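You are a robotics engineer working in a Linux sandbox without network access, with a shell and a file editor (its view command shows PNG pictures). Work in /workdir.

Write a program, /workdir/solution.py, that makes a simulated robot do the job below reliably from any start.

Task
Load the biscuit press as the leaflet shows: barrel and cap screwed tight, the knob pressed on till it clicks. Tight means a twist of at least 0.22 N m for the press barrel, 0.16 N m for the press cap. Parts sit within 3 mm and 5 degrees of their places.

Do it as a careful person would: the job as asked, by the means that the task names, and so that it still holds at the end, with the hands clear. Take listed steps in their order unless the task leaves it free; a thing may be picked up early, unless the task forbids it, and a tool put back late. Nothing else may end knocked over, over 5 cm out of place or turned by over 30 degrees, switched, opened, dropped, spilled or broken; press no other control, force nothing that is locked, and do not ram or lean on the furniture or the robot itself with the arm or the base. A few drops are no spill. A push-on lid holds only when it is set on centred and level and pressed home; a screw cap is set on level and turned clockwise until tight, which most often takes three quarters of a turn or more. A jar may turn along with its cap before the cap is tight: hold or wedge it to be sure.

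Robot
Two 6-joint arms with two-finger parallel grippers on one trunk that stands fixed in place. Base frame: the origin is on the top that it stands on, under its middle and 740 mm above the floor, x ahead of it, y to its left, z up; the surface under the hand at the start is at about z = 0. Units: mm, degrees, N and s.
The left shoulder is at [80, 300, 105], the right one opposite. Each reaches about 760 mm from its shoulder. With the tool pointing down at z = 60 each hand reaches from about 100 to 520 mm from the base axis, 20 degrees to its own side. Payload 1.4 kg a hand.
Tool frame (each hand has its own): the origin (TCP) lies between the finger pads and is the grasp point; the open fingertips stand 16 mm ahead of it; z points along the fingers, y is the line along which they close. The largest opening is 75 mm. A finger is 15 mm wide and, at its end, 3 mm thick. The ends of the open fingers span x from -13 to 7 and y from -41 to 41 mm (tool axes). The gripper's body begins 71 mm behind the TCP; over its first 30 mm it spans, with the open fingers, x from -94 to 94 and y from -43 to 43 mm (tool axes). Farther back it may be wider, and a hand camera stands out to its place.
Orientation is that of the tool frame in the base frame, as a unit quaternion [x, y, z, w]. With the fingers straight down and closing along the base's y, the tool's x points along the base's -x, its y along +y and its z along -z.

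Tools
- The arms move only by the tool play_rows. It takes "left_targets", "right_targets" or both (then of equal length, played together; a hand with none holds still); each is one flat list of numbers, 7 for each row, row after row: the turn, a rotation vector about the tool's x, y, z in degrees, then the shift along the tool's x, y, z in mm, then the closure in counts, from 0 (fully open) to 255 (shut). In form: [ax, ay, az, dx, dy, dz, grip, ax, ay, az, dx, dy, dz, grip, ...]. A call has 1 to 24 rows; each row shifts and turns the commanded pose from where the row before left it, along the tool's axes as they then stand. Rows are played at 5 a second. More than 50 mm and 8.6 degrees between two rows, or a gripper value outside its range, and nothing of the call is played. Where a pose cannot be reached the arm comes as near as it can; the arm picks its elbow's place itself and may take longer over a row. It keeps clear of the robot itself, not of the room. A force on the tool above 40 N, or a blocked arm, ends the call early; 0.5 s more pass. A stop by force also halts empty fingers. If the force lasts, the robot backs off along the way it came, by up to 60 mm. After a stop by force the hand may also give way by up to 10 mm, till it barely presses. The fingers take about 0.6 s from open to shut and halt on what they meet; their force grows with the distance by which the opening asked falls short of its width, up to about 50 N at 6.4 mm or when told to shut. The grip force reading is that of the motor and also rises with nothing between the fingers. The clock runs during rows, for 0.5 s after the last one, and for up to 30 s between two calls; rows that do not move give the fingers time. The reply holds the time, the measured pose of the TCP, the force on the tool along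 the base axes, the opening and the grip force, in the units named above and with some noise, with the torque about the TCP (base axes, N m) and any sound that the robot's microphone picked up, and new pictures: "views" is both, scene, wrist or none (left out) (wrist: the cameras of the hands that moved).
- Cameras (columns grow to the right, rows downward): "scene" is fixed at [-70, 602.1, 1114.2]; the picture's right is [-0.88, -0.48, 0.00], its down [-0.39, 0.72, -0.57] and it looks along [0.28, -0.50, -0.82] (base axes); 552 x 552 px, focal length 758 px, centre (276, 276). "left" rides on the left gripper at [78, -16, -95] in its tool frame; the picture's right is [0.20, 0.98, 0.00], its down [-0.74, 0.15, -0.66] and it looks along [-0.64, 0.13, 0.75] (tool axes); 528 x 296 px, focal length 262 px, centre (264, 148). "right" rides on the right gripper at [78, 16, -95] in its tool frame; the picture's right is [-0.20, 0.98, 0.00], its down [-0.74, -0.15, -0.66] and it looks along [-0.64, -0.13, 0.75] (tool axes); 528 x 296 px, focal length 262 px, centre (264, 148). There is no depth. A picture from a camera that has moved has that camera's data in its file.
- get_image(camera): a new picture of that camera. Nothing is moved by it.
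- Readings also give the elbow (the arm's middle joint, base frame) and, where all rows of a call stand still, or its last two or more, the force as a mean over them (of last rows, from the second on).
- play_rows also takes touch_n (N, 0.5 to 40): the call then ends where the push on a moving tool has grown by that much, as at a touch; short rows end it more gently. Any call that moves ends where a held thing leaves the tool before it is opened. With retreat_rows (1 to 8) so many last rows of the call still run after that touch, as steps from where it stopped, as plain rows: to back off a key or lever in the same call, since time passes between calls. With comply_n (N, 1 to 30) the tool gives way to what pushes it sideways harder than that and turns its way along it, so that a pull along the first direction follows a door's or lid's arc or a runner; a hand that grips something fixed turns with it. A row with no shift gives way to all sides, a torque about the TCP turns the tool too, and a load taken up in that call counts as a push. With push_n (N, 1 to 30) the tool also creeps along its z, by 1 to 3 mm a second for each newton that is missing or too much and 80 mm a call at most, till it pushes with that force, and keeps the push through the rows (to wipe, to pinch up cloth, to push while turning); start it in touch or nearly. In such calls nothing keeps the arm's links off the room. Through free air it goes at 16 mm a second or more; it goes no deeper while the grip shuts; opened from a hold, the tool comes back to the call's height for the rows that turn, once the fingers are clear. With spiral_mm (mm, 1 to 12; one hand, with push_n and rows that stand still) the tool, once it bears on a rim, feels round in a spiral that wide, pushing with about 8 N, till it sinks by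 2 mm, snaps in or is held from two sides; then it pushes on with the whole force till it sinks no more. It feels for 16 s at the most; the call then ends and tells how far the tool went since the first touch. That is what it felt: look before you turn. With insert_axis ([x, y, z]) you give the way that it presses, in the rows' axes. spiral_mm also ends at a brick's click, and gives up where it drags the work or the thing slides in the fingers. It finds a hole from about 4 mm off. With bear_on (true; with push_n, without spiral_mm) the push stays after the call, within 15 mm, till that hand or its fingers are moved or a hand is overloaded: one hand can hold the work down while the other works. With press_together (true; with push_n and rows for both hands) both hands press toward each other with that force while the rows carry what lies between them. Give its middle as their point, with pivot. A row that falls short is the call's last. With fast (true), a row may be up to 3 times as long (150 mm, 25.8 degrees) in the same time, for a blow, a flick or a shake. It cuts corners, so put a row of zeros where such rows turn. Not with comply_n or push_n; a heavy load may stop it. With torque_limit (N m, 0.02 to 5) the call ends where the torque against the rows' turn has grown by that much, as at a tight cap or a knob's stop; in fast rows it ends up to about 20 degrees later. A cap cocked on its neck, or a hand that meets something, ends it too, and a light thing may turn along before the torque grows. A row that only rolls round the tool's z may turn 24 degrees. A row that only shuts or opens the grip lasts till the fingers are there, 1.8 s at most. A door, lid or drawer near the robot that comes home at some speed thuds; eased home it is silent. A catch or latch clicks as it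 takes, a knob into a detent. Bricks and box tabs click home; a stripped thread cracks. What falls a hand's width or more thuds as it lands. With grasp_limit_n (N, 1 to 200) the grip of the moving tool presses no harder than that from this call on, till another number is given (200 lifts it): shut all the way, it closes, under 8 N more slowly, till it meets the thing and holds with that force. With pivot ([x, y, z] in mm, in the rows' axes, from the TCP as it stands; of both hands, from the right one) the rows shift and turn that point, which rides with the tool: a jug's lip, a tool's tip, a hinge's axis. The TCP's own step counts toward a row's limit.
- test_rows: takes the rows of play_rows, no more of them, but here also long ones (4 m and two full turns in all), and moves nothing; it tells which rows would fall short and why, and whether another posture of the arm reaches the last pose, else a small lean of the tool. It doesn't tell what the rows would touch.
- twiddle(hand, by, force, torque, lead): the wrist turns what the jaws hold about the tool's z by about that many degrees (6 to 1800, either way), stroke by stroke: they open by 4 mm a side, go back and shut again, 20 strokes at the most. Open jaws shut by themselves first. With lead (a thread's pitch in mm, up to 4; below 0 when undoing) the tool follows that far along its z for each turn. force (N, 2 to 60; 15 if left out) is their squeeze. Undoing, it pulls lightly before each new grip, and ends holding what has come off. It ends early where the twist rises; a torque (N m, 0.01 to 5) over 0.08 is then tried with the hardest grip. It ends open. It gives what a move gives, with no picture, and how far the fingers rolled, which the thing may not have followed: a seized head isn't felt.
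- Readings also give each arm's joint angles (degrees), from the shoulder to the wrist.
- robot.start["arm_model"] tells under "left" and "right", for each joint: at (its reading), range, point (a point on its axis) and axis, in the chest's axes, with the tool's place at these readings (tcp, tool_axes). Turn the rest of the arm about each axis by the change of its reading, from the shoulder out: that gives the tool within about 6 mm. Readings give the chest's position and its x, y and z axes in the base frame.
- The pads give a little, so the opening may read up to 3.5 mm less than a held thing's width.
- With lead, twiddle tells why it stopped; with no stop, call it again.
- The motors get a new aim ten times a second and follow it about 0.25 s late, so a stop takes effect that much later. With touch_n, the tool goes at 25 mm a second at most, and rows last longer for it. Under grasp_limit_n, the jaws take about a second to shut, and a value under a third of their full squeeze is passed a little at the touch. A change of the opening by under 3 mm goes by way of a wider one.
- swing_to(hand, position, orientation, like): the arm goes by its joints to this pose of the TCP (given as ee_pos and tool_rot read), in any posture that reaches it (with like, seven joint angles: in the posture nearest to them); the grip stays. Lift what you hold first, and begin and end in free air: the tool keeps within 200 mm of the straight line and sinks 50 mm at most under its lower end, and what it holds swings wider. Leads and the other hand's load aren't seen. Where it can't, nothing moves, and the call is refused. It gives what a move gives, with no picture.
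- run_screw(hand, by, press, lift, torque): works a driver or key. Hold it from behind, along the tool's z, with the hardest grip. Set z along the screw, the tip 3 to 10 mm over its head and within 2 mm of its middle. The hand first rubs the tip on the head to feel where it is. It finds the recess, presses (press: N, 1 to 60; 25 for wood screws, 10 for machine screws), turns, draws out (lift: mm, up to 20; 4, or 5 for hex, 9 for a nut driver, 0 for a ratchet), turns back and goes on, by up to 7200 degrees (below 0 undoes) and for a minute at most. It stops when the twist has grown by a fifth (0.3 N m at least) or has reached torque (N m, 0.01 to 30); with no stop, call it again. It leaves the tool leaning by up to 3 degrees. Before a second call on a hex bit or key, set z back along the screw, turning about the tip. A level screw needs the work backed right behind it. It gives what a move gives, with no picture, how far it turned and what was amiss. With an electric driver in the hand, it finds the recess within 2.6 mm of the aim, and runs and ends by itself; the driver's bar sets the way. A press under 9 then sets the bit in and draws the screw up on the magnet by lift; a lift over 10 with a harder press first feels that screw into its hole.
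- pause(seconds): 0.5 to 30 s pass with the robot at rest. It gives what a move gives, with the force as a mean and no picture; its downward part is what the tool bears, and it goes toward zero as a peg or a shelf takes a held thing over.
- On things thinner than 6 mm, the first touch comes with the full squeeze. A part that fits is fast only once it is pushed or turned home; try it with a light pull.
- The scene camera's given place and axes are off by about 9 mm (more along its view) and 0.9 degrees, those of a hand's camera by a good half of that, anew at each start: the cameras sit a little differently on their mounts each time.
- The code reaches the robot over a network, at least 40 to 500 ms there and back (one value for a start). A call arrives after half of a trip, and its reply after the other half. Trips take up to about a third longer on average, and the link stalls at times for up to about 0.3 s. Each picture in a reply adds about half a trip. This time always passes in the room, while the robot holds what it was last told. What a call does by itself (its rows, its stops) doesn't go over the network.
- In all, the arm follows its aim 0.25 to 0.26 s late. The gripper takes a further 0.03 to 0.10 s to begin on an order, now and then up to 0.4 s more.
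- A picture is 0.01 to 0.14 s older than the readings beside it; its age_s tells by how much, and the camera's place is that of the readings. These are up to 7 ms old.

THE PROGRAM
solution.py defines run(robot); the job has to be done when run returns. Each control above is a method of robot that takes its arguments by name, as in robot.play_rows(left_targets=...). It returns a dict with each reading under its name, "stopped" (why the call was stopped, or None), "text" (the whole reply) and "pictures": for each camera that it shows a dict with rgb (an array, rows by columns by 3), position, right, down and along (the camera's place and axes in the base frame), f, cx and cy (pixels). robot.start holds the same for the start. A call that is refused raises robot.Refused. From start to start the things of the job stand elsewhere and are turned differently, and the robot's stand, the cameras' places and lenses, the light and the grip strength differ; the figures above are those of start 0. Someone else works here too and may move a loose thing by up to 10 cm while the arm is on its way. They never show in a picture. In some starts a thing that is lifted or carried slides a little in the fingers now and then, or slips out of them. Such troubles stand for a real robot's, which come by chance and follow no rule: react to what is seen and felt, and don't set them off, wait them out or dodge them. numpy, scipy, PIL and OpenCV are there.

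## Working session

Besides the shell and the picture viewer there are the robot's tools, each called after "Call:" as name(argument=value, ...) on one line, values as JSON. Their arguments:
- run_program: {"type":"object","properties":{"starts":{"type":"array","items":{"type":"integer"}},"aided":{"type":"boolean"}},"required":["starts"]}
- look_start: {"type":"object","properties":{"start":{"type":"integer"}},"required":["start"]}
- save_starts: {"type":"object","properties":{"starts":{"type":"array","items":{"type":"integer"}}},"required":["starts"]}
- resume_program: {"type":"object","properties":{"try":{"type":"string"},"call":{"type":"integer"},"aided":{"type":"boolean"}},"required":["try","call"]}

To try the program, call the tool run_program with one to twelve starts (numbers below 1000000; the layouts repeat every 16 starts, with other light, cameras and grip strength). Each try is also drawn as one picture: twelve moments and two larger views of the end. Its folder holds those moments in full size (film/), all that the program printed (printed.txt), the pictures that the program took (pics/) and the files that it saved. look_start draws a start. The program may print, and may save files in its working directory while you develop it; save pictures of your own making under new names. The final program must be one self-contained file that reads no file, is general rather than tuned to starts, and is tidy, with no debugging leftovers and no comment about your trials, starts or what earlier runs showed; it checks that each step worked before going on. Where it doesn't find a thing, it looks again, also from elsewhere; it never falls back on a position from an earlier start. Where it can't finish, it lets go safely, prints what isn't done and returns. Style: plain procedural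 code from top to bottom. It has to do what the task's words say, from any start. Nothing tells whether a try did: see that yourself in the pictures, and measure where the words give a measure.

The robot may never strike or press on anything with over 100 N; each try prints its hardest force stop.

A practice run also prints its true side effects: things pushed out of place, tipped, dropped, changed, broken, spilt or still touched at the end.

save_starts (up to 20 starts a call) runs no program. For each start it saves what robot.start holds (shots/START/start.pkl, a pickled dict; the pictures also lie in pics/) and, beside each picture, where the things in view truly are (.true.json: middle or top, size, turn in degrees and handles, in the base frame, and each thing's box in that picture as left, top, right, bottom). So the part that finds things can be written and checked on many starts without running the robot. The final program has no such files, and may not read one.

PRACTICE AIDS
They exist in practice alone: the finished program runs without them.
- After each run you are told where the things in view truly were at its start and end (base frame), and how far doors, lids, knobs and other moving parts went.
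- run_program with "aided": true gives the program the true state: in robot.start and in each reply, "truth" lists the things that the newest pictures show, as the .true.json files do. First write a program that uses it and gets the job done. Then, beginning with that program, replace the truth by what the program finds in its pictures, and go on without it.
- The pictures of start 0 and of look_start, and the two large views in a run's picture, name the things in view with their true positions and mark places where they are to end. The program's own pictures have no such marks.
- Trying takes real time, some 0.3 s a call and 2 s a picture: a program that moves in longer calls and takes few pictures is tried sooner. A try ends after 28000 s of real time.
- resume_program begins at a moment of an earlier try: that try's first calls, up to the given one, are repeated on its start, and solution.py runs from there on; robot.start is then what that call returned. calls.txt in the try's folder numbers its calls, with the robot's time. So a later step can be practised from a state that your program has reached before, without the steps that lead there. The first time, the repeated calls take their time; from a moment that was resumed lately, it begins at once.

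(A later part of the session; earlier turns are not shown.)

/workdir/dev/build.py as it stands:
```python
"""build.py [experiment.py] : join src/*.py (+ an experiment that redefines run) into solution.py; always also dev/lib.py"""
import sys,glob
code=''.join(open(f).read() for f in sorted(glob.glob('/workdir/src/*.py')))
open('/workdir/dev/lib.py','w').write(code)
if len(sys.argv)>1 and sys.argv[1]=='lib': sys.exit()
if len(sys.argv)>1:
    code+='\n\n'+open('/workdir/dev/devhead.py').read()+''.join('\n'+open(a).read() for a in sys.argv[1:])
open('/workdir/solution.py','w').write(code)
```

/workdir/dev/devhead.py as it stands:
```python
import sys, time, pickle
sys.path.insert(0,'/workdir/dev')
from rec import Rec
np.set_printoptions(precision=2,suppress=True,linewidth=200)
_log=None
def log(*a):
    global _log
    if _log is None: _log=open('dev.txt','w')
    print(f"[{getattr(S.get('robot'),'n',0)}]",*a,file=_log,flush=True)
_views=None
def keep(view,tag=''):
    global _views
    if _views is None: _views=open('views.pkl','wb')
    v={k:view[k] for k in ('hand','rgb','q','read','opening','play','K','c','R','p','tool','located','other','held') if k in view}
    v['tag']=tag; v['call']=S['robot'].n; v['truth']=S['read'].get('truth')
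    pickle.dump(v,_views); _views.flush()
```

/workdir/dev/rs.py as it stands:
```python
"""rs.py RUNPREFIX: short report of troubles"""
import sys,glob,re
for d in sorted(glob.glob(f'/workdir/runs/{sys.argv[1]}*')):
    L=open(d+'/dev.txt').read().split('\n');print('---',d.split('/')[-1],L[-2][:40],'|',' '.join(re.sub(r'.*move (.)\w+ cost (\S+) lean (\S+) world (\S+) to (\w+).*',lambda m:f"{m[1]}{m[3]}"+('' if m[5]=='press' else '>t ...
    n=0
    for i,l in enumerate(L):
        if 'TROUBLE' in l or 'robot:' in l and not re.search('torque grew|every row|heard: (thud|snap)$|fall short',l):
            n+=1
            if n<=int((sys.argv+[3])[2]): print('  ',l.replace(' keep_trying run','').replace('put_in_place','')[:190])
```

```bash
cd /workdir/dev; python3 build.py trace.py
```

```text
(no output)
```

Call:
run_program(starts=[90,91,92,93,94,95,96,97,98,99,100,101], aided=true)

```text
start 90: the program ran to its end; ended at 1029 s after 543 calls; force stops 0; side effects: none; picture: runs/049_start90/film.png
truly, at the start (base frame, mm): press foot ring middle [329.0, 139.0, 15.0], turned -25.0 degrees; star disc middle [300.0, 332.0, 31.0], turned -84.0 degrees; plain dough roll middle [462.0, 205.0, 15.0], turned 92.0 degrees; cocoa dough roll middle [208.0, 65.0, 15.0], turned -138.0 degrees; press plunger middle [266.0, -112.0, 71.0], turned 177.0 degrees; press barrel middle [447.0, -218.0, 26.0], turned 176.0 degrees; press cap middle [331.0, -33.0, 30.0], turned 38.0 degrees; plunger knob middle [460.0, 344.0, 31.0], turned -145.0 degrees; dough board middle [368.0, 339.0, 15.0], turned -84.0 degrees; press parts board middle [371.0, -62.0, 9.0], turned -98.0 degrees; biscuit press leaflet middle [621.0, 122.0, 133.0], turned -89.0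 degrees; pipette rack middle [315.0, 630.0, 15.0], turned -90.0 degrees; apple juice pipette middle [248.0, 629.0, 37.0], turned -90.0 degrees
truly, at the end (base frame, mm): press foot ring middle [160.0, -57.0, 15.0], turned -85.0 degrees; plain dough roll middle [160.0, -58.0, 33.0], turned 26.0 degrees; cocoa dough roll middle [160.0, -59.0, 63.0], turned -134.0 degrees; press plunger middle [160.0, -57.0, 130.0], turned -164.0 degrees; press barrel middle [160.0, -57.0, 73.0], turned -63.0 degrees; press cap middle [160.0, -57.0, 128.0], turned 4.0 degrees; plunger knob middle [160.0, -57.0, 182.0], turned 139.0 degrees; dough board middle [368.0, 339.0, 15.0], turned -84.0 degrees; apple juice pipette middle [248.0, 629.0, 37.0], turned -90.0 degrees; grape juice pipette middle [292.0, 631.0, 37.0], turned -90.0 degrees; grape juice pipette middle [336.0, 629.0, 37.0], turned -90.0 degrees; apple juice pipette middle [380.0, 630.0, 37.0], turned -90.0 degrees; pipette rack middle [315.0, 630.0, 15.0], turned -90.0 degrees; press parts board middle [371.0, -62.0, 9.0], turned -98.0 degrees
Trying again, for the barrel slipped out of the fingers
The press is loaded.

start 91: the program ran to its end; ended at 653 s after 342 calls; force stops 0; side effects: none; picture: runs/049_start91/film.png
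truly, at the start (base frame, mm): press foot ring middle [428.0, 74.0, 15.0], turned 176.0 degrees; star disc middle [287.0, 250.0, 31.0], turned -90.0 degrees; plain dough roll middle [349.0, 354.0, 15.0], turned -114.0 degrees; cocoa dough roll middle [208.0, 166.0, 15.0], turned 160.0 degrees; press barrel middle [391.0, -69.0, 73.0], turned -161.0 degrees; press cap middle [312.0, 53.0, 12.0], turned 46.0 degrees; plunger knob middle [304.0, 134.0, 13.0], turned -68.0 degrees; dough board middle [355.0, 250.0, 15.0], turned -90.0 degrees; press parts board middle [358.0, -103.0, 9.0], turned -71.0 degrees; apple juice pipette middle [380.0, 580.0, 37.0], turned -90.0 degrees; grape juice pipette middle [336.0, 579.0, 37.0], turned -90.0 degrees; biscuit press leaflet middle [619.0, 80.0, 133.0], turned -93.0 degrees; pipette rack middle [315.0, 580.0, 15.0], turned -90.0 degrees; four cup tin middle [315.0, 725.0, 14.0], turned -90.0 degrees
truly, at the end (base frame, mm): press foot ring middle [182.0, 48.0, 15.0], turned 114.0 degrees; plain dough roll middle [182.0, 47.0, 33.0], turned 130.0 degrees; cocoa dough roll middle [180.0, 109.0, 21.0], turned -95.0 degrees; press plunger middle [333.0, -167.0, 71.0], turned 40.0 degrees; press barrel middle [182.0, 48.0, 73.0], turned -173.0 degrees; press cap middle [312.0, 53.0, 12.0], turned 46.0 degrees; plunger knob middle [304.0, 134.0, 13.0], turned -68.0 degrees; dough board middle [355.0, 250.0, 15.0], turned -90.0 degrees; apple juice pipette middle [248.0, 579.0, 37.0], turned -90.0 degrees; grape juice pipette middle [292.0, 581.0, 37.0], turned -90.0 degrees; grape juice pipette middle [336.0, 579.0, 37.0], turned -90.0 degrees; apple juice pipette middle [380.0, 580.0, 37.0], turned -90.0 degrees; pipette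 rack middle [315.0, 580.0, 15.0], turned -90.0 degrees; press parts board middle [358.0, -103.0, 9.0], turned -71.0 degrees
Trying again, for the cocoa roll slipped out of the fingers
Trying again, for there is no way to grasp the cocoa roll
Trying again, for there is no way to grasp the cocoa roll
Trying again, for there is no way to grasp the cocoa roll
Given up, for the cocoa roll could not be fitted. Not done: cocoa roll, plunger, cap, knob.

start 92: the program ran to its end; ended at 889 s after 521 calls; force stops 0; side effects: none; picture: runs/049_start92/film.png
truly, at the start (base frame, mm): press foot ring middle [315.0, 47.0, 15.0], turned 80.0 degrees; star disc middle [247.0, 236.0, 31.0], turned -79.0 degrees; plain dough roll middle [452.0, 289.0, 21.0], turned -99.0 degrees; cocoa dough roll middle [417.0, -127.0, 33.0], turned 39.0 degrees; press plunger middle [160.0, -75.0, 53.0], turned -51.0 degrees; press barrel middle [179.0, 28.0, 55.0], turned -92.0 degrees; press cap middle [382.0, -226.0, 22.0], turned -175.0 degrees; plunger knob middle [260.0, 148.0, 13.0], turned 180.0 degrees; dough board middle [313.0, 249.0, 15.0], turned -79.0 degrees; press parts board middle [322.0, -129.0, 9.0], turned -96.0 degrees; biscuit press leaflet middle [570.0, 83.0, 133.0], turned -92.0 degrees; apple juice pipette middle [330.0, 580.0, 37.0], turned -90.0 degrees; pipette rack middle [265.0, 580.0, 15.0], turned -90.0 degrees; apple juice pipette middle [198.0, 579.0, 37.0], turned -90.0 degrees
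truly, at the end (base frame, mm): press foot ring middle [290.0, 69.0, 15.0], turned 37.0 degrees; press plunger middle [290.0, 69.0, 130.0], turned -29.0 degrees; press barrel middle [290.0, 69.0, 73.0], turned -118.0 degrees; press cap middle [290.0, 69.0, 128.0], turned -34.0 degrees; plunger knob middle [290.0, 69.0, 182.0], turned -155.0 degrees; dough board middle [313.0, 249.0, 15.0], turned -79.0 degrees; grape juice pipette middle [242.0, 581.0, 37.0], turned -90.0 degrees; grape juice pipette middle [286.0, 579.0, 37.0], turned -90.0 degrees; apple juice pipette middle [198.0, 579.0, 37.0], turned -90.0 degrees; apple juice pipette middle [330.0, 580.0, 37.0], turned -90.0 degrees; pipette rack middle [265.0, 580.0, 15.0], turned -90.0 degrees; press parts board middle [322.0, -129.0, 9.0], turned -96.0 degrees
The press is loaded.

start 93: the program ran to its end; ended at 1109 s after 530 calls; force stops 0; side effects: none; picture: runs/049_start93/film.png
truly, at the start (base frame, mm): press foot ring middle [414.0, 84.0, 15.0], turned 92.0 degrees; star disc middle [285.0, 275.0, 31.0], turned -87.0 degrees; plain dough roll middle [218.0, 127.0, 15.0], turned 69.0 degrees; cocoa dough roll middle [481.0, 3.0, 15.0], turned -133.0 degrees; press plunger middle [191.0, 4.0, 53.0], turned 54.0 degrees; press barrel middle [194.0, -71.0, 55.0], turned 170.0 degrees; press cap middle [381.0, -197.0, 12.0], turned -62.0 degrees; plunger knob middle [378.0, 318.0, 31.0], turned 145.0 degrees; dough board middle [353.0, 278.0, 15.0], turned -87.0 degrees; press parts board middle [355.0, -90.0, 9.0], turned -90.0 degrees; biscuit press leaflet middle [610.0, 80.0, 133.0], turned -90.0 degrees; grape juice pipette middle [292.0, 581.0, 37.0],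 turned -90.0 degrees; pipette rack middle [315.0, 580.0, 15.0], turned -90.0 degrees; four cup tin middle [315.0, 725.0, 14.0], turned -90.0 degrees
truly, at the end (base frame, mm): press foot ring middle [143.0, 86.0, 15.0], turned 2.0 degrees; plain dough roll middle [142.0, 88.0, 33.0], turned 1.0 degrees; cocoa dough roll middle [144.0, 87.0, 63.0], turned -120.0 degrees; press plunger middle [144.0, 87.0, 130.0], turned 35.0 degrees; press barrel middle [143.0, 86.0, 73.0], turned 135.0 degrees; press cap middle [143.0, 86.0, 128.0], turned -54.0 degrees; plunger knob middle [144.0, 87.0, 182.0], turned 68.0 degrees; dough board middle [353.0, 278.0, 15.0], turned -87.0 degrees; grape juice pipette middle [292.0, 581.0, 37.0], turned -90.0 degrees; grape juice pipette middle [336.0, 579.0, 37.0], turned -90.0 degrees; apple juice pipette middle [380.0, 580.0, 37.0], turned -90.0 degrees; pipette rack middle [315.0, 580.0, 15.0], turned -90.0 degrees; press parts board middle [355.0, -90.0, 9.0], turned -90.0 degrees
The press is loaded.

start 94: the program ran to its end; ended at 955 s after 596 calls; force stops 0; side effects: none; picture: runs/049_start94/film.png
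truly, at the start (base frame, mm): press foot ring middle [184.0, -11.0, 15.0], turned -83.0 degrees; star disc middle [249.0, 201.0, 31.0], turned -59.0 degrees; plain dough roll middle [378.0, -41.0, 15.0], turned 125.0 degrees; cocoa dough roll middle [153.0, 79.0, 15.0], turned -174.0 degrees; press plunger middle [138.0, -104.0, 53.0], turned 2.0 degrees; press barrel middle [338.0, -247.0, 55.0], turned 152.0 degrees; press cap middle [194.0, -192.0, 24.0], turned -7.0 degrees; plunger knob middle [220.0, 320.0, 13.0], turned 144.0 degrees; dough board middle [307.0, 236.0, 15.0], turned -59.0 degrees; press parts board middle [305.0, -140.0, 9.0], turned -90.0 degrees; biscuit press leaflet middle [583.0, 124.0, 133.0], turned -90.0 degrees; apple juice pipette middle [330.0, 530.0, 37.0], turned -90.0 degrees; pipette rack middle [265.0, 530.0, 15.0], turned -90.0 degrees; apple juice pipette middle [198.0, 529.0, 37.0], turned -90.0 degrees; four cup tin middle [265.0, 675.0, 14.0], turned -90.0 degrees; cake feeding leaflet middle [514.0, 725.0, 133.0], turned -90.0 degrees
truly, at the end (base frame, mm): press foot ring middle [217.0, -5.0, 15.0], turned -116.0 degrees; star disc middle [217.0, -5.0, 17.0], turned -159.0 degrees; plain dough roll middle [218.0, -5.0, 33.0], turned 122.0 degrees; cocoa dough roll middle [215.0, -7.0, 63.0], turned 179.0 degrees; press plunger middle [217.0, -6.0, 130.0], turned 19.0 degrees; press barrel middle [217.0, -5.0, 73.0], turned 155.0 degrees; press cap middle [217.0, -5.0, 128.0], turned 56.0 degrees; plunger knob middle [217.0, -6.0, 182.0], turned 3.0 degrees; grape juice pipette middle [242.0, 531.0, 37.0], turned -90.0 degrees; grape juice pipette middle [286.0, 529.0, 37.0], turned -90.0 degrees; apple juice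 pipette middle [198.0, 529.0, 37.0], turned -90.0 degrees; apple juice pipette middle [330.0, 530.0, 37.0], turned -90.0 degrees; dough board middle [307.0, 236.0, 15.0], turned -59.0 degrees; pipette rack middle [265.0, 530.0, 15.0], turned -90.0 degrees; press parts board middle [305.0, -140.0, 9.0], turned -90.0 degrees; four cup tin middle [265.0, 675.0, 14.0], turned -90.0 degrees
The press is loaded.

start 95: the program ran to its end; ended at 993 s after 589 calls; force stops 0; side effects: none; picture: runs/049_start95/film.png
truly, at the start (base frame, mm): press foot ring middle [307.0, 73.0, 15.0], turned 94.0 degrees; star disc middle [187.0, 250.0, 31.0], turned -90.0 degrees; plain dough roll middle [356.0, 351.0, 15.0], turned 134.0 degrees; cocoa dough roll middle [100.0, -27.0, 15.0], turned 123.0 degrees; press plunger middle [214.0, -162.0, 71.0], turned 30.0 degrees; press barrel middle [361.0, -129.0, 73.0], turned -54.0 degrees; press cap middle [123.0, 65.0, 12.0], turned 119.0 degrees; plunger knob middle [193.0, 110.0, 13.0], turned -160.0 degrees; dough board middle [255.0, 250.0, 15.0], turned -90.0 degrees; press parts board middle [256.0, -129.0, 9.0], turned -88.0 degrees; biscuit press leaflet middle [519.0, 19.0, 133.0], turned -88.0 degrees; grape juice pipette middle [236.0, 579.0, 37.0], turned -90.0 degrees; pipette rack middle [215.0, 580.0, 15.0], turned -90.0 degrees; grape juice pipette middle [192.0, 581.0, 37.0], turned -90.0 degrees; apple juice pipette middle [148.0, 579.0, 37.0], turned -90.0 degrees
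truly, at the end (base frame, mm): press foot ring middle [282.0, 56.0, 15.0], turned 39.0 degrees; star disc middle [282.0, 56.0, 17.0], turned 141.0 degrees; plain dough roll middle [282.0, 55.0, 33.0], turned 40.0 degrees; cocoa dough roll middle [282.0, 54.0, 63.0], turned 1.0 degrees; press plunger middle [282.0, 56.0, 130.0], turned 38.0 degrees; press barrel middle [282.0, 56.0, 73.0], turned -102.0 degrees; press cap middle [282.0, 56.0, 128.0], turned 28.0 degrees; plunger knob middle [282.0, 56.0, 182.0], turned -66.0 degrees; dough board middle [255.0, 250.0, 15.0], turned -90.0 degrees; apple juice pipette middle [280.0, 580.0, 37.0], turned -90.0 degrees; grape juice pipette middle [192.0, 581.0, 37.0], turned -90.0 degrees; apple juice pipette middle [148.0, 579.0, 37.0], turned -90.0 degrees; pipette rack middle [215.0, 580.0, 15.0], turned -90.0 degrees; press parts board middle [256.0, -129.0, 9.0], turned -88.0 degrees; biscuit press leaflet middle [519.0, 19.0, 133.0], turned -88.0 degrees
Trying again, for the ring is not where it was
The press is loaded.

start 96: the program ran to its end; ended at 839 s after 511 calls; force stops 0; side effects: none; picture: runs/049_start96/film.png
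truly, at the start (base frame, mm): press foot ring middle [340.0, 52.0, 15.0], turned -86.0 degrees; star disc middle [307.0, 194.0, 31.0], turned -90.0 degrees; plain dough roll middle [377.0, 298.0, 15.0], turned -104.0 degrees; cocoa dough roll middle [223.0, 49.0, 15.0], turned 54.0 degrees; press plunger middle [397.0, -160.0, 71.0], turned 151.0 degrees; press barrel middle [245.0, -30.0, 55.0], turned 64.0 degrees; press cap middle [266.0, -245.0, 25.0], turned 173.0 degrees; plunger knob middle [285.0, 279.0, 13.0], turned 89.0 degrees; dough board middle [375.0, 194.0, 15.0], turned -90.0 degrees; press parts board middle [359.0, -174.0, 9.0], turned -76.0 degrees; pipette rack middle [315.0, 530.0, 15.0], turned -90.0 degrees; biscuit press leaflet middle [622.0, 22.0, 133.0], turned -91.0 degrees; four cup tin middle [315.0, 675.0, 14.0], turned -90.0 degrees
truly, at the end (base frame, mm): press foot ring middle [146.0, -63.0, 15.0], turned -151.0 degrees; press plunger middle [147.0, -62.0, 130.0], turned -157.0 degrees; press cap middle [146.0, -63.0, 128.0], turned -32.0 degrees; plunger knob middle [147.0, -62.0, 182.0], turned 89.0 degrees; pipette rack middle [315.0, 530.0, 15.0], turned -90.0 degrees; dough board middle [375.0, 194.0, 15.0], turned -90.0 degrees; press parts board middle [359.0, -174.0, 9.0], turned -76.0 degrees; four cup tin middle [315.0, 675.0, 14.0], turned -90.0 degrees
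The press is loaded.

start 97: the program ran to its end; ended at 933 s after 507 calls; force stops 0; side effects: none; picture: runs/049_start97/film.png
truly, at the start (base frame, mm): press foot ring middle [221.0, -108.0, 15.0], turned 98.0 degrees; star disc middle [231.0, 102.0, 31.0], turned -91.0 degrees; plain dough roll middle [224.0, 4.0, 15.0], turned -71.0 degrees; cocoa dough roll middle [288.0, 207.0, 15.0], turned -81.0 degrees; press plunger middle [366.0, -337.0, 53.0], turned -108.0 degrees; press barrel middle [316.0, -129.0, 55.0], turned -5.0 degrees; press cap middle [373.0, -27.0, 12.0], turned 8.0 degrees; plunger knob middle [396.0, -130.0, 13.0], turned 65.0 degrees; press parts board middle [305.0, -240.0, 9.0], turned -90.0 degrees; apple juice pipette middle [330.0, 430.0, 37.0], turned -90.0 degrees; pipette rack middle [265.0, 430.0, 15.0], turned -90.0 degrees; dough board middle [299.0, 101.0, 15.0], turned -91.0 degrees; biscuit press leaflet middle [563.0, -44.0, 133.0], turned -90.0 degrees; four cup tin middle [265.0, 575.0, 14.0], turned -90.0 degrees; cake feeding leaflet middle [514.0, 625.0, 133.0], turned -90.0 degrees
truly, at the end (base frame, mm): press foot ring middle [159.0, -77.0, 15.0], turned 70.0 degrees; press plunger middle [159.0, -76.0, 130.0], turned -53.0 degrees; press barrel middle [159.0, -77.0, 73.0], turned -8.0 degrees; press cap middle [159.0, -77.0, 128.0], turned -43.0 degrees; plunger knob middle [159.0, -76.0, 182.0], turned 38.0 degrees; grape juice pipette middle [242.0, 431.0, 37.0], turned -90.0 degrees; pipette rack middle [265.0, 430.0, 15.0], turned -90.0 degrees; press parts board middle [305.0, -240.0, 9.0], turned -90.0 degrees; dough board middle [299.0, 101.0, 15.0], turned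 -91.0 degrees; cake feeding leaflet middle [514.0, 625.0, 133.0], turned -90.0 degrees
The press is loaded.

start 98: the program ran to its end; ended at 1162 s after 566 calls; force stops 0; side effects: none; picture: runs/049_start98/film.png
truly, at the start (base frame, mm): press foot ring middle [136.0, 69.0, 15.0], turned 2.0 degrees; plain dough roll middle [245.0, 320.0, 21.0], turned 174.0 degrees; cocoa dough roll middle [114.0, 192.0, 15.0], turned 104.0 degrees; press plunger middle [374.0, 62.0, 53.0], turned -176.0 degrees; press barrel middle [196.0, -146.0, 73.0], turned -161.0 degrees; press cap middle [90.0, -103.0, 12.0], turned 160.0 degrees; plunger knob middle [350.0, -84.0, 13.0], turned -47.0 degrees; press parts board middle [265.0, -176.0, 9.0], turned -87.0 degrees; dough board middle [250.0, 212.0, 15.0], turned -96.0 degrees; apple juice pipette middle [280.0, 530.0, 37.0], turned -90.0 degrees; biscuit press leaflet middle [519.0, 30.0, 133.0], turned -92.0 degrees; grape juice pipette middle [236.0, 529.0, 37.0], turned -90.0 degrees; pipette rack middle [215.0, 530.0, 15.0], turned -90.0 degrees; grape juice pipette middle [192.0, 531.0, 37.0], turned -90.0 degrees; apple juice pipette middle [148.0, 529.0, 37.0], turned -90.0 degrees; four cup tin middle [215.0, 675.0, 14.0], turned -90.0 degrees
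truly, at the end (base frame, mm): press foot ring middle [221.0, 75.0, 15.0], turned -103.0 degrees; star disc middle [219.0, 74.0, 17.0], turned 144.0 degrees; plain dough roll middle [221.0, 75.0, 33.0], turned -30.0 degrees; cocoa dough roll middle [223.0, 75.0, 63.0], turned -56.0 degrees; press plunger middle [221.0, 74.0, 130.0], turned 135.0 degrees; press barrel middle [221.0, 75.0, 73.0], turned 106.0 degrees; press cap middle [221.0, 75.0, 128.0], turned 80.0 degrees; plunger knob middle [221.0, 74.0, 182.0], turned -52.0 degrees; grape juice pipette middle [236.0, 529.0, 37.0], turned -90.0 degrees; apple juice pipette middle [280.0, 530.0, 37.0], turned -90.0 degrees; dough board middle [250.0, 212.0, 15.0], turned -96.0 degrees; grape juice pipette middle [192.0, 531.0, 37.0], turned -90.0 degrees; apple juice pipette middle [148.0, 529.0, 37.0], turned -90.0 degrees; pipette rack middle [215.0, 530.0, 15.0], turned -90.0 degrees; press parts board middle [265.0, -176.0, 9.0], turned -87.0 degrees; four cup tin middle [215.0, 675.0, 14.0], turned -90.0 degrees
Trying again, for an arm fell short of its aim
Trying again, for the cap is not where it was
The press is loaded.

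start 99: the program ran to its end; ended at 938 s after 500 calls; force stops 0; side effects: none; picture: runs/049_start99/film.png
truly, at the start (base frame, mm): press foot ring middle [243.0, 10.0, 15.0], turned 44.0 degrees; star disc middle [201.0, 213.0, 31.0], turned -98.0 degrees; plain dough roll middle [140.0, 60.0, 15.0], turned -176.0 degrees; cocoa dough roll middle [100.0, 178.0, 15.0], turned -32.0 degrees; press plunger middle [233.0, -136.0, 71.0], turned 47.0 degrees; press barrel middle [354.0, -27.0, 55.0], turned -19.0 degrees; press cap middle [246.0, -251.0, 12.0], turned -43.0 degrees; dough board middle [269.0, 203.0, 15.0], turned -98.0 degrees; press parts board middle [255.0, -140.0, 9.0], turned -90.0 degrees; grape juice pipette middle [236.0, 529.0, 37.0], turned -90.0 degrees; biscuit press leaflet middle [519.0, -7.0, 133.0], turned -92.0 degrees; pipette rack middle [215.0, 530.0, 15.0], turned -90.0 degrees; grape juice pipette middle [192.0, 531.0, 37.0], turned -90.0 degrees; apple juice pipette middle [148.0, 529.0, 37.0], turned -90.0 degrees; four cup tin middle [215.0, 675.0, 14.0], turned -90.0 degrees; cake feeding leaflet middle [464.0, 725.0, 133.0], turned -90.0 degrees
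truly, at the end (base frame, mm): press foot ring middle [254.0, 96.0, 15.0], turned 39.0 degrees; star disc middle [253.0, 95.0, 17.0], turned -145.0 degrees; plain dough roll middle [255.0, 97.0, 33.0], turned -97.0 degrees; cocoa dough roll middle [253.0, 96.0, 63.0], turned -103.0 degrees; press plunger middle [254.0, 95.0, 130.0], turned 61.0 degrees; press barrel middle [254.0, 96.0, 73.0], turned -58.0 degrees; press cap middle [254.0, 96.0, 128.0], turned -22.0 degrees; plunger knob middle [254.0, 95.0, 182.0], turned 1.0 degrees; apple juice pipette middle [280.0, 530.0, 37.0], turned -90.0 degrees; dough board middle [269.0, 203.0, 15.0], turned -98.0 degrees; apple juice pipette middle [148.0, 529.0, 37.0], turned -90.0 degrees; pipette rack middle [215.0, 530.0, 15.0], turned -90.0 degrees; press parts board middle [255.0, -140.0, 9.0], turned -90.0 degrees; four cup tin middle [215.0, 675.0, 14.0], turned -90.0 degrees
The press is loaded.

start 100: the program ran to its end; ended at 950 s after 539 calls; force stops 0; side effects: none; picture: runs/049_start100/film.png
truly, at the start (base frame, mm): press foot ring middle [364.0, -15.0, 15.0], turned -78.0 degrees; star disc middle [280.0, 138.0, 31.0], turned -79.0 degrees; plain dough roll middle [492.0, 101.0, 21.0], turned 78.0 degrees; cocoa dough roll middle [456.0, -92.0, 15.0], turned 109.0 degrees; press plunger middle [207.0, -151.0, 53.0], turned -128.0 degrees; press barrel middle [386.0, -295.0, 55.0], turned 106.0 degrees; press cap middle [312.0, -132.0, 30.0], turned 78.0 degrees; plunger knob middle [264.0, -49.0, 13.0], turned 42.0 degrees; press parts board middle [355.0, -190.0, 9.0], turned -90.0 degrees; dough board middle [347.0, 151.0, 15.0], turned -79.0 degrees;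 apple juice pipette middle [380.0, 480.0, 37.0], turned -90.0 degrees; pipette rack middle [315.0, 480.0, 15.0], turned -90.0 degrees; biscuit press leaflet middle [615.0, -4.0, 133.0], turned -89.0 degrees; cake feeding leaflet middle [564.0, 675.0, 133.0], turned -90.0 degrees
truly, at the end (base frame, mm): press foot ring middle [198.0, 66.0, 15.0], turned -138.0 degrees; star disc middle [197.0, 67.0, 17.0], turned -163.0 degrees; plain dough roll middle [200.0, 65.0, 33.0], turned 94.0 degrees; cocoa dough roll middle [199.0, 64.0, 63.0], turned 116.0 degrees; press plunger middle [198.0, 65.0, 130.0], turned -131.0 degrees; press barrel middle [198.0, 66.0, 73.0], turned 71.0 degrees; press cap middle [198.0, 66.0, 128.0], turned 66.0 degrees; plunger knob middle [198.0, 65.0, 182.0], turned 91.0 degrees; pipette rack middle [315.0, 480.0, 15.0], turned -90.0 degrees; press parts board middle [355.0, -190.0, 9.0], turned -90.0 degrees; dough board middle [347.0, 151.0, 15.0], turned -79.0 degrees
Trying again, for the ring is not where it was
The press is loaded.

start 101: the program ran to its end; ended at 183 s after 104 calls; force stops 0; side effects: press disc is still touched; picture: runs/049_start101/film.png
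truly, at the start (base frame, mm): press foot ring middle [261.0, 52.0, 15.0], turned 179.0 degrees; star disc middle [234.0, 237.0, 31.0], turned -80.0 degrees; plain dough roll middle [336.0, 293.0, 33.0], turned 112.0 degrees; cocoa dough roll middle [265.0, 132.0, 21.0], turned -173.0 degrees; press plunger middle [414.0, -20.0, 53.0], turned -45.0 degrees; press barrel middle [147.0, -84.0, 55.0], turned 99.0 degrees; press cap middle [245.0, -269.0, 25.0], turned -116.0 degrees; dough board middle [301.0, 248.0, 15.0], turned -80.0 degrees; press parts board middle [310.0, -189.0, 9.0], turned -89.0 degrees; apple juice pipette middle [330.0, 530.0, 37.0], turned -90.0 degrees; pipette rack middle [265.0, 530.0, 15.0], turned -90.0 degrees; biscuit press leaflet middle [583.0, 36.0, 133.0], turned -90.0 degrees; four cup tin middle [265.0, 675.0, 14.0], turned -90.0 degrees; cake feeding leaflet middle [514.0, 725.0, 133.0], turned -90.0 degrees
truly, at the end (base frame, mm): press foot ring middle [170.0, 43.0, 15.0], turned -155.0 degrees; star disc middle [170.0, 43.0, 52.0], turned -141.0 degrees; plain dough roll middle [336.0, 293.0, 33.0], turned 112.0 degrees; cocoa dough roll middle [265.0, 132.0, 21.0], turned -173.0 degrees; press plunger middle [414.0, -20.0, 53.0], turned -45.0 degrees; press barrel middle [147.0, -84.0, 55.0], turned 99.0 degrees; press cap middle [245.0, -269.0, 25.0], turned -116.0 degrees; plunger knob middle [246.0, -155.0, 31.0], turned 162.0 degrees; press parts board middle [310.0, -189.0, 9.0], turned -89.0 degrees; dough board middle [301.0, 248.0, 15.0], turned -80.0 degrees; biscuit press leaflet middle [583.0, 36.0, 133.0], turned -90.0 degrees
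Trying again, for an arm fell short of its aim
Trying again, for an arm fell short of its aim
Trying again, for an arm fell short of its aim
Trying again, for an arm fell short of its aim
Given up, for the disc could not be fitted. Not done: disc, barrel, plain roll, cocoa roll, plunger, cap, knob.
The left hand is not clear yet, for an arm fell short of its aim
The left hand is not clear yet, for an arm fell short of its aim
The left hand is not clear yet, for an arm fell short of its aim
The right hand is not clear yet, for an arm fell short of its aim
The right hand is not clear yet, for an arm fell short of its aim
The right hand is not clear yet, for an arm fell short of its aim
```

```bash
cd /workdir/dev; python3 rs.py 049; grep -v "every row" ../runs/049_start101/dev.txt | cut -c1-260 | tail -32
```

```text
--- 049_start100 [539] END t=950 real=1362 | r10>t r20>t l-0 r20 l-50 r20 l30 l20 r30
   [40] TROUBLE the ring is not where it was < see_again take  fit 0.02
--- 049_start101 [104] END t=183 real=527 | l-0>t l-0
   [94]    robot: left hand out of reach, approached as far as the arm can: row 1 (row 1: the arm would meet the other arm; short by 4.0 mm and 1.0 degrees)
   [94] TROUBLE an arm fell short of its aim < play move settle line_up go_in insert  fit 0.51
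   [96]    robot: left hand out of reach, approached as far as the arm can: row 1 (row 1: the arm would meet the other arm; short by 10.0 mm and 0.0 degrees)
--- 049_start90 [543] END t=1029 real=1371 | l10>t l10 r50 r50 l20 r20 r30 l30 l30
   [127]    robot: stopped in row 3 (right hand): the held thing left the tool; the commanded pose is now the measured one
   [127] TROUBLE the barrel slipped out of the fingers < check_hold play move take  fit 0.31
--- 049_start91 [342] END t=653 real=974 | l10>t l-0 r20 l20 r20
   [281]    robot: heard: thud / stopped in row 9 (right hand): the held thing left the tool; the commanded pose is now the measured one
   [281] TROUBLE the cocoa roll slipped out of the fingers < check_hold play try_travel travel bring insert  fit 0.41
   [306] TROUBLE there is no way to grasp the cocoa roll < next_move next_move  fit 0.16
--- 049_start92 [521] END t=889 real=1247 | l10>t l-0 l20 l-50 l30 l30 r30 l30
--- 049_start93 [530] END t=1109 real=1423 | l10>t l-0 r20 r20 r20 r30 r30 l30
--- 049_start94 [596] END t=955 real=1343 | l10>t l10 r20 l20 r30 l30 l45 r-135>t r60
--- 049_start95 [589] END t=993 real=1390 | l-0>t l-0>t l-0 r20 l20 r40 l20 r30 r-135>t r50
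   [40] TROUBLE the ring is not where it was < see_again take  fit 0.05
--- 049_start96 [511] END t=839 real=1250 | l10>t l10 r20 l20 l20 r30 r-45 l30
--- 049_start97 [507] END t=933 real=1348 | r-0>t l10 r20 l20 r30 r30 l30 l30
--- 049_start98 [566] END t=1162 real=1468 | l-0>t l-0 r20 l60 l-10 l20 l30 r30 r30
   [93]    robot: left hand out of reach, approached as far as the arm can: row 2 (row 2: the arm would meet the other arm; short by 5.0 mm and 0.0 degrees)
   [93] TROUBLE an arm fell short of its aim < play move line_up go_in insert  fit 0.60
   [384] TROUBLE the cap is not where it was < see_again take  fit 0.04
--- 049_start99 [500] END t=938 real=1301 | l-0>t l-0 r20 l20 r40 l30 l30 r40
[65]   best_fits ['23l', '24l'] ring [180.5  43.2   0.1] tilt 0.1@-142 fit 0.63 | next [(180, 0.21)]
[65] ===== put disc t=132 real=473
[72]   best_fits ['25l', '26l'] disc [244.6 237.6  30. ] tilt 0.0@167 fit 0.59 | next []
[72]   move left cost 2.3 lean -0 world 0 to press
[76]    again ['27l'] disc fit 0.51 d [ 0.1 -0.1 -0. ]
[78]    again ['28l'] disc fit 0.52 d [0. 0. 0.]
[82]    again ['29l'] disc fit 0.49 d [-0.2  0.   0.1]
[85]    in hand ['30l'] held [-0.5  0.   6.9] lean -0.6 y0.2 fit 0.43
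[92]    in hand ['32l', '33r'] held [-1.2  0.1  7. ] lean -1.3 y0.2 fit 0.53
[92]    again ['32l', '33r'] ring fit 0.51 d [-0.1  0.5  0.1]
[94]    robot: left hand out of reach, approached as far as the arm can: row 1 (row 1: the arm would meet the other arm; short by 4.0 mm and 1.0 degrees)
[94] TROUBLE an arm fell short of its aim < play move settle line_up go_in insert put_in_place keep_trying run fit 0.51
[96]    robot: left hand out of reach, approached as far as the arm can: row 1 (row 1: the arm would meet the other arm; short by 10.0 mm and 0.0 degrees)
[96] TROUBLE an arm fell short of its aim < play move back_off recover keep_trying run fit 0.51
[97]    robot: left hand out of reach, approached as far as the arm can: row 1 (row 1: the arm would meet the other arm; short by 8.0 mm and 0.0 degrees)
[97] TROUBLE an arm fell short of its aim < play move back_off recover keep_trying run fit 0.51
[98]    robot: left hand out of reach, approached as far as the arm can: row 1 (row 1: the arm would meet the other arm; short by 9.0 mm and 0.0 degrees)
[98] TROUBLE an arm fell short of its aim < play move back_off recover keep_trying run fit 0.51
[98] TROUBLE the disc could not be fitted < keep_trying run fit 0.51
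[99]    robot: left hand out of reach, approached as far as the arm can: row 1 (row 1: the arm would meet the other arm; short by 8.0 mm and 0.0 degrees)
[99] TROUBLE an arm fell short of its aim < play move back_off clear_hand run fit 0.51
[100]    robot: left hand out of reach, approached as far as the arm can: row 1 (row 1: the arm would meet the other arm; short by 8.0 mm and 0.0 degrees)
[100] TROUBLE an arm fell short of its aim < play move back_off clear_hand run fit 0.51
[101]    robot: left hand out of reach, approached as far as the arm can: row 1 (row 1: the arm would meet the other arm; short by 8.0 mm and 0.0 degrees)
[101] TROUBLE an arm fell short of its aim < play move back_off clear_hand run fit 0.51
[102]    robot: left hand out of reach, approached as far as the arm can: row 1 (row 1: the arm would meet the other arm; short by 8.0 mm and 0.0 degrees)
[102] TROUBLE an arm fell short of its aim < play move back_off clear_hand run fit 0.51
[103]    robot: left hand out of reach, approached as far as the arm can: row 1 (row 1: the arm would meet the other arm; short by 7.0 mm and 0.0 degrees)
[103] TROUBLE an arm fell short of its aim < play move back_off clear_hand run fit 0.51
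[104]    robot: left hand out of reach, approached as far as the arm can: row 1 (row 1: the arm would meet the other arm; short by 8.0 mm and 0.0 degrees)
[104] TROUBLE an arm fell short of its aim < play move back_off clear_hand run fit 0.51
[104] END t=183 real=527
```

```bash
cd /workdir; cat src/50_room.py; sed -n 40,140p src/65_plan.py
```

```text
# ------------------------------------------------- keeping clear of things

TRUNK = [(0, 0, 56, 45), (0, 0, 40, 800)]  # upright cylinders of (x, y, radius, height)
FOOT_BLOCK = (44.0, 204.0, 55.0)  # what the robot keeps clear of under each arm
SHYNESS = 10.0  # how far the arms keep from the robot, unless a part lies too near it
WORK_AREA = np.array([[-70.0, -560.0], [600.0, 380.0]])
BEYOND_HEIGHT = 120.0  # the hands keep this high where the table is not known to be free
CELL = 4.0
PLAN = np.moveaxis(np.mgrid[-96:640:CELL, -600:560:CELL], 0, -1)  # the places (x, y) of a plan's cells


def cells(places, origin, size, shape):
    """The indices, in a grid of this shape, of the cells that these places lie in."""
    indices = np.clip((places[..., :2] - origin) / size + 0.5, 0, np.array(shape) - 1).astype(int)
    return indices[..., 0], indices[..., 1]


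def note_known_table():
    """Work out how far each cell lies inside what is known: the work area, table seen bare, and the things found."""
    known = (S["map"][1][cells(PLAN, MAP_ORIGIN, 1.0, MAP_SHAPE)] > 0) & (PLAN[:, :, 0] > 0)
    known |= ((PLAN > WORK_AREA[0]) & (PLAN < WORK_AREA[1])).all(2)
    for thing in standing("leaflet"):
        known |= thing_distance(thing, np.dstack([PLAN, np.full(known.shape, middle(thing)[2])])) < 16
    known[[0, -1]] = known[:, [0, -1]] = False
    S["known"] = CELL * (distance_transform_edt(known) - distance_transform_edt(~known))


def hand_balls(hand, width):
    """The hand as balls of (x, y, z, radius) in the tool's frame."""
    balls = []
    for z in (16, 8, 0, -10, -20, -32, -44, -55, -66):
        back, thick = max(-7 - 1.2 * (16 - z), -92), min(2.5 + 0.31 * (16 - z), 24)
        balls += [(x, s * (width / 2 + y), z, 0) for x in np.linspace(7, back, int((7 - back) / 14) + 1)
                  for y in (0, thick) for s in (1, -1)]
    balls += [(x, y, -81, 11) for x in np.linspace(-85, -3, 6) for y in np.linspace(-36, 36, 5)]
    balls += [(x, -SIDE[hand] * x / 5, z, r) for x, z, r in ((20, -115, 14), (40, -112, 12), (60, -108, 12), (86, -103, 21))]
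    return np.array(balls + [(-44, 0, z, 36) for z in (-115, -140, -166)], float)


def held_balls(part):
    rims = [circle(r, z, 12) for r, low, high in BULK[part["name"]]
            for z in np.linspace(low, high, int((high - low) / 16) + 2)]
    points = part["at"] + np.concatenate(rims) @ part["R"].T
    return np.c_[points, np.zeros(len(points))]


def arm_balls(hand, q, balls):
    """Places and radii of the hand's balls and the arm's, for each set of joint readings."""
    error = S["error"][hand]
    p, R, joints = forward(hand, q + joint_errors(hand, q, error))
    shoulder, elbow, wrist = (joints[k][0] for k in (1, 2, 3))
    links = [shoulder + (elbow - shoulder) * k for k in (0.75, 1)]
    links += [elbow + (wrist - elbow) * k for k in (0.2, 0.4, 0.6, 0.8, 1)]
    points = np.concatenate([p[:, None] + balls[:, :3] @ R.transpose(0, 2, 1), np.stack(links, 1)], 1)
    points = (points - foot(hand)) @ rot([error[15], error[16], 0]).T + foot(hand) + error[17:20]
    return points, np.r_[balls[:, 3], 42, 55, 60, 50, 45, 42, 45]


def robot_distance(points):
    """How far points are from the robot's trunk and the arms' feet."""
    posts = TRUNK + [(*foot(hand)[:2], 48, 150) for hand in HANDS]
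    gaps = [cylinder_distance(points - [x, y, 0], r, 0, h) for x, y, r, h in posts]
    return np.min(gaps + [box_distance(points - foot(hand), FOOT_BLOCK) for hand in HANDS], 0)


def upper_arm_distance(points):
    """How far the hand's balls are from its own upper arm, for places as arm_balls gives them."""
    along = points[:, -6:-5] - points[:, -7:-6]
    along = along / np.linalg.norm(along, axis=2, keepdims=True)
    out = points - points[:, -6:-5]
    gaps = np.linalg.norm(out - along * np.clip((out * along).sum(2, keepdims=True), -264, 0), axis=2) - 40
    gaps[:, -7:] = np.inf
    return gaps


def body_balls(hand, width=None, held=None):
    """Balls of the hand and of a part in it, as they are now unless given."""
    if width is None:
        width, held = max(opening(hand), 75 * (1 - S["grip"][hand] / 255)), S["held"][hand]
    balls = hand_balls(hand, width)
    return balls if held is None else np.r_[balls, held_balls(held)]


def standing(*but):
    """The known things that no hand holds."""
    but += tuple(part["name"] for part in S["held"].values() if part)
    return [part for name, thing in S["things"].items() if name not in but
            for part in members(thing) if part["name"] not in but]


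def clearance(hand, q, balls, things, others=()):
    """For each set of joint readings, how far the arm keeps from the table, the things and the robot.

    The other arm counts at each of the joint readings in others.
    """
    q = np.atleast_2d(q)
    points, radii = arm_balls(hand, q, balls)
    inside = S["known"][cells(points, PLAN[0, 0], CELL, PLAN.shape[:2])]
    gaps = [points[..., 2], np.maximum(points[..., 2] - BEYOND_HEIGHT, inside), robot_distance(points) - S["shyness"]]
    gaps += [upper_arm_distance(points)] + [thing_distance(thing, points) for thing in things]
    for other in others:
        theirs, sizes = arm_balls(OTHER[hand], other[None], body_balls(OTHER[hand]))
        theirs, sizes = np.r_[theirs[0, :-14:4], theirs[0, -14:]], np.r_[sizes[:-14:4], sizes[-14:]]
        gaps.append((cdist(points.reshape(-1, 3), theirs) - sizes).min(1).reshape(len(q), -1) - 20)
    barred = [3 * np.linalg.norm(q - refused, axis=1) - 25 for refused in S["barred"][hand]]
    return np.min([(np.min(gaps, 0) - radii).min(1)] + barred, 0)


def joint_steps(q0, q1, degrees):
    n = int(np.ceil(max(np.abs(q1 - q0).max(), 1e-6) / degrees))
    return q0 + (q1 - q0) * (np.arange(n)[:, None] + 1) / n


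def robot_agrees(legs):
    """Whether the robot would take its arms through these (hand, joint readings), one after the other.

    A posture that it refuses for its own body's sake is barred from then on.
    """
    now, steps = {hand: read_joints(hand) for hand in HANDS}, []
    for hand, q in legs:
        steps.append((hand, now[hand], q))
        now[hand] = q
    degrees = sum(np.abs(q1 - q0).max() for _, q0, q1 in steps) / (23 - len(steps)) + 1
    steps = [(hand, q) for hand, q0, q1 in steps for q in joint_steps(q0, q1, degrees)]
    poses, rows = dict(S["aim"]), {hand: [] for hand in HANDS}
    for hand, q in steps:
        (p0, R0), poses[hand] = poses[hand], forward(hand, q)[:2]
        rows[hand] += [*rotvec(R0.T @ poses[hand][1]), *R0.T @ (poses[hand][0] - p0), S["grip"][hand]]
        rows[OTHER[hand]] += still(OTHER[hand])[0]
    text = call("test_rows", **{hand + "_targets": [float(x) for x in rows[hand]] for hand in HANDS})["text"]
    refused = re.search(r"row (\d+): the arm would meet the robot's body", text)
    if refused:
        hand, q = steps[int(refused[1]) - 1]
        S["barred"][hand].append(q)
    return "fall short" not in text


def clear_ways(hand, goal):
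    """Ways to the goal that keep clear of everything, each as its corners in joint readings; roomy ones first."""
    start, balls, things, others = read_joints(hand), body_balls(hand), standing(), [read_joints(OTHER[hand])]
    ends = np.array([start, goal])
    end_gaps, end_places = clearance(hand, ends, balls, things, others), forward(hand, ends)[0]

    def spare_room(q):
        from_ends = (end_gaps - 1 + margin / 90 * cdist(forward(hand, q)[0], end_places)).min(1)
        return clearance(hand, q, balls, things, others) - np.minimum(margin, from_ends)

    def free(q0, q1):
        q = joint_steps(q0, q1, 2.0)
        if joint_room(q).min() < min(2.0, joint_room(ends).min() - 1):
            return False
        return all(spare_room(q[k::4]).min() >= 0 for k in range(min(4, len(q))))

    def length(*way):
        return sum(norm((b - a) * [1.5, 1.5, 1.5, 1, 1, 0.5]) for a, b in zip(way, way[1:]))

    for margin in (22.0, 10.0):
        if free(start, goal):
            yield [goal]
        firsts, lasts = [], []
        for spread in (12, 20, 30, 50):
            shares = np.clip(S["chance"].uniform(-0.3, 1.3, (300, 1)), 0, 1)
            vias = start + (goal - start) * shares + S["chance"].normal(0, spread, (300, 6))
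            vias = vias[joint_room(vias) > 4]
            vias = vias[spare_room(vias) > 10] if len(vias) else vias
            for via in sorted(vias, key=lambda q: length(start, q, goal))[:50]:
                first, last = free(start, via), free(via, goal)
                if first and last:
                    yield [via, goal]
                firsts, lasts = firsts + [via] * first, lasts + [via] * last
            pairs = sorted(product(firsts[-25:], lasts[-25:]), key=lambda pair: length(start, *pair, goal))
            yield from ([a, b, goal] for a, b in pairs[::len(pairs) // 60 + 1] if free(a, b))


def joint_rows(hand, way, degrees=4.5):
    """Rows that lead the arm from where it is through corners in joint readings."""
    poses, q0 = [], read_joints(hand)
    for q1 in way:
        poses += zip(*forward(hand, np.r_[joint_steps(q0, q1, degrees), [q1]])[:2])
        q0 = q1
    return rows_through(hand, poses, 40.0)


def try_travel(hand, goal, then=(), tries=4):
    """Take the arm through free air to these joint readings, if there is a way there and on through the legs in then."""
    for way in islice(clear_ways(hand, goal), tries):
        if robot_agrees([(hand, q) for q in way] + list(then)):
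            S["lag"][hand] = np.zeros(6)
            reply = play({hand: joint_rows(hand, way)})
            (p0, R0), (p1, R1) = S["aim"][hand], read_pose(hand)
            S["aim"][hand] = ((p0 + p1) / 2, R0 @ rot(rotvec(R0.T @ R1) / 2))
            if reply["stopped"] or norm(p1 - p0) > 35:
                raise Bump("the %s arm was held up on its way" % hand)
            return True
    return False


def travel(hand, goal, then=()):
    """As try_travel, but a goal that there is no way to is barred, so that the next plan is another."""
    if not try_travel(hand, goal, [(hand, q) for q in then], 12):
        S["barred"][hand] += [goal] * (goal is not PARKED)
        raise Trouble("the %s arm has no free way" % hand)
    R = rot([0, 0, bearing_of(axis)]) @ rot([0, angle(axis, UP), 0])
    return dict(part, R=R, at=middle(part) - HEIGHT[part["name"]] / 2 * R[:, 2])


def grasps(name):
    """The ways to hold a part, each as the part in the tool's frame, with a cost."""
    return [dict(new_thing(name, depth * UP - height * R[:, 2], R), cost=max(depth - GRIPS[name][2][0][1], 0) / 2)
            for height, depth in GRIPS[name][2] for R in (facing(0, lean).T for lean in LEANS)]


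def tool_poses(held, part):
    """The tool's poses, all round the part's axis, at which the held part lies where the given one does."""
    R = with_axis(part, axis_of(part))["R"] @ SPINS @ with_axis(held, axis_of(held))["R"].T
    return part["at"] - R @ held["at"], R


def pose_costs(hand, held, part):
    """What it costs to take up or set down a held part here, for each of tool_poses.

    The hand rises with the part as far as its "lift" says, and backs off without it.
    A grasp that is only planned needs some room to spare.
    """
    name, (p, R), spare = part["name"], tool_poses(held, part), 0.0 if held is S["held"][hand] else 3.0
    lift = part.get("lift", 35) * UP
    places = [p, p - BACK * R[:, :, 2], p + lift / 2, p + lift]
    q = joints_for(hand, np.array(places), np.array([R] * 4))
    room, gap = joint_room(q).min(0), np.full(len(p), -99.0)
    fit = (room > 2.5 + spare) & (np.abs(R[:, 2, 1]) < 0.3)
    if fit.any():
        balls = hand_balls(hand, jaw_gap(name))
        gaps = clearance(hand, q[:, fit].reshape(-1, 6), balls, standing(name)).reshape(4, -1)
        gap[fit] = np.minimum(gaps.min(0), (thing_distance(held, balls[:, :3]) - balls[:, 3]).min())
    lean = np.degrees(np.arccos(np.clip(-R[:, 2, 2], -1, 1)))
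    cost = (lean / 35) ** 2 + np.maximum(20 - room, 0) / 8 + np.maximum(8 - gap, 0) / 3 + 10 * np.abs(R[:, 2, 1])
    cost += 2 * np.maximum(R[:, 2, 0], 0) + (np.nan_to_num(q[0, :, 5]) / 110) ** 2 + part.get("cost", 0)
    cost += np.maximum(lean - 50, 0) / 5 * part.get("in_press", False)
    return np.where(gap > spare - (3.8 if name == "disc" else 2.0), cost, np.inf)


def moves_to(part, goals):
    """For each goal that one grasp can take a part to, the cheapest way; the best first."""
    ends, takes, moves = [dict(part, cost=0)], [], []
    if part["name"] in ROLLS and angle(axis_of(part), UP) > 45:
        ends.append(with_axis(ends[0], -axis_of(part)))
    for hand, held, end in product(HANDS, grasps(part["name"]), ends):
        costs, (p, R) = pose_costs(hand, held, end) + held["cost"], tool_poses(held, end)
        k = np.argmin(costs)
        takes.append({"cost": costs[k], "hand": hand, "held": held, "part": end, "p": p[k], "R": R[k]})
    for goal in goals:
        best = {"cost": np.inf}
        for take in sorted(takes, key=by_cost):
            if take["cost"] < best["cost"]:
                cost = take["cost"] + pose_costs(take["hand"], take["held"], goal).min()
                best = min(best, dict(take, cost=cost, goal=goal), key=by_cost)
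        moves += [best] * bool(best["cost"] < np.inf)
    return sorted(moves, key=by_cost)


def by_cost(option):
    return option["cost"]


def seat(name, stage):
    """A part at the press: 0 entering, 1 being let go, 2 in its place."""
    at = [*S["things"]["ring"]["at"][:2], SEATS[name][stage]]
    return dict(new_thing(name, at), lift=SEATS[name][0] + HOVER * (1 + (name == "barrel")) - at[2], in_press=True)


def table_goals(name, tilts, most):
    """Ways to set a part down on the bare table, far from everything; for the ring, in good reach of both arms."""
    places = np.mgrid[100:400:8.0, -340:341:8.0].reshape(2, -1).T
    gaps = [thing_distance(thing, np.c_[places, np.full(len(places), z)]) + 30 * (thing["name"] in BOARDS)
            for thing in standing(name) for z in (10, 150)]
    room = np.min(gaps + [robot_distance(np.c_[places, np.full(len(places), 10)]) - 30], 0)
    near, far = np.sort([np.linalg.norm(places - foot(hand)[:2], axis=1) for hand in HANDS], 0)
    cost = np.maximum(125 - room, 0) ** 2 / 900 + np.maximum(np.abs(near - 275) - 15, 0) / (15 if name == "ring" else 40)
    cost += np.maximum(far - 385, 0) / (30 if name == "ring" else 400)
    spots = []
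    for k in np.argsort(cost):
        if len(spots) < most and room[k] > 70 and all(norm(places[k] - places[j]) > 60 for j in spots):
            spots.append(k)
    return [dict(shifted(resting(name, places[k], tilt, heading), 6 * UP * (name == "disc")), cost=cost[k])
            for k in spots for tilt in tilts for heading in (range(0, 360, 45) if tilt % 180 else [0])]


def next_move(part):
    """The move that brings a part to its place, or else to where it can be grasped better."""
    name, tilt = part["name"], angle(axis_of(part), UP)
    places = table_goals(name, [0], 4) if name == "ring" else [seat(name, 1)]
    moves = moves_to(part, places)[:1]
    for tilts, most in (([0], 2), ([99 if name == "plunger" else 95 if tilt > 110 else 90] * (tilt > 45), 8), ([180] * (tilt > 110), 2)):
        if not moves or min(moves, key=by_cost)["cost"] > 9:
            for move in moves_to(part, table_goals(name, tilts, 4))[:most]:
                onward = [step["cost"] for step in moves_to(move["goal"], places)]
                moves.append(dict(move, cost=move["cost"] + 2 + min(onward + [12 + angle(axis_of(move["goal"]), UP) / 10])))
    if not moves and S["shyness"] > 0:
        S["shyness"] = 0.0
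        return next_move(part)
    if not moves:
        raise Trouble("there is no way to grasp the %s" % name)
    return min(moves, key=by_cost)
```

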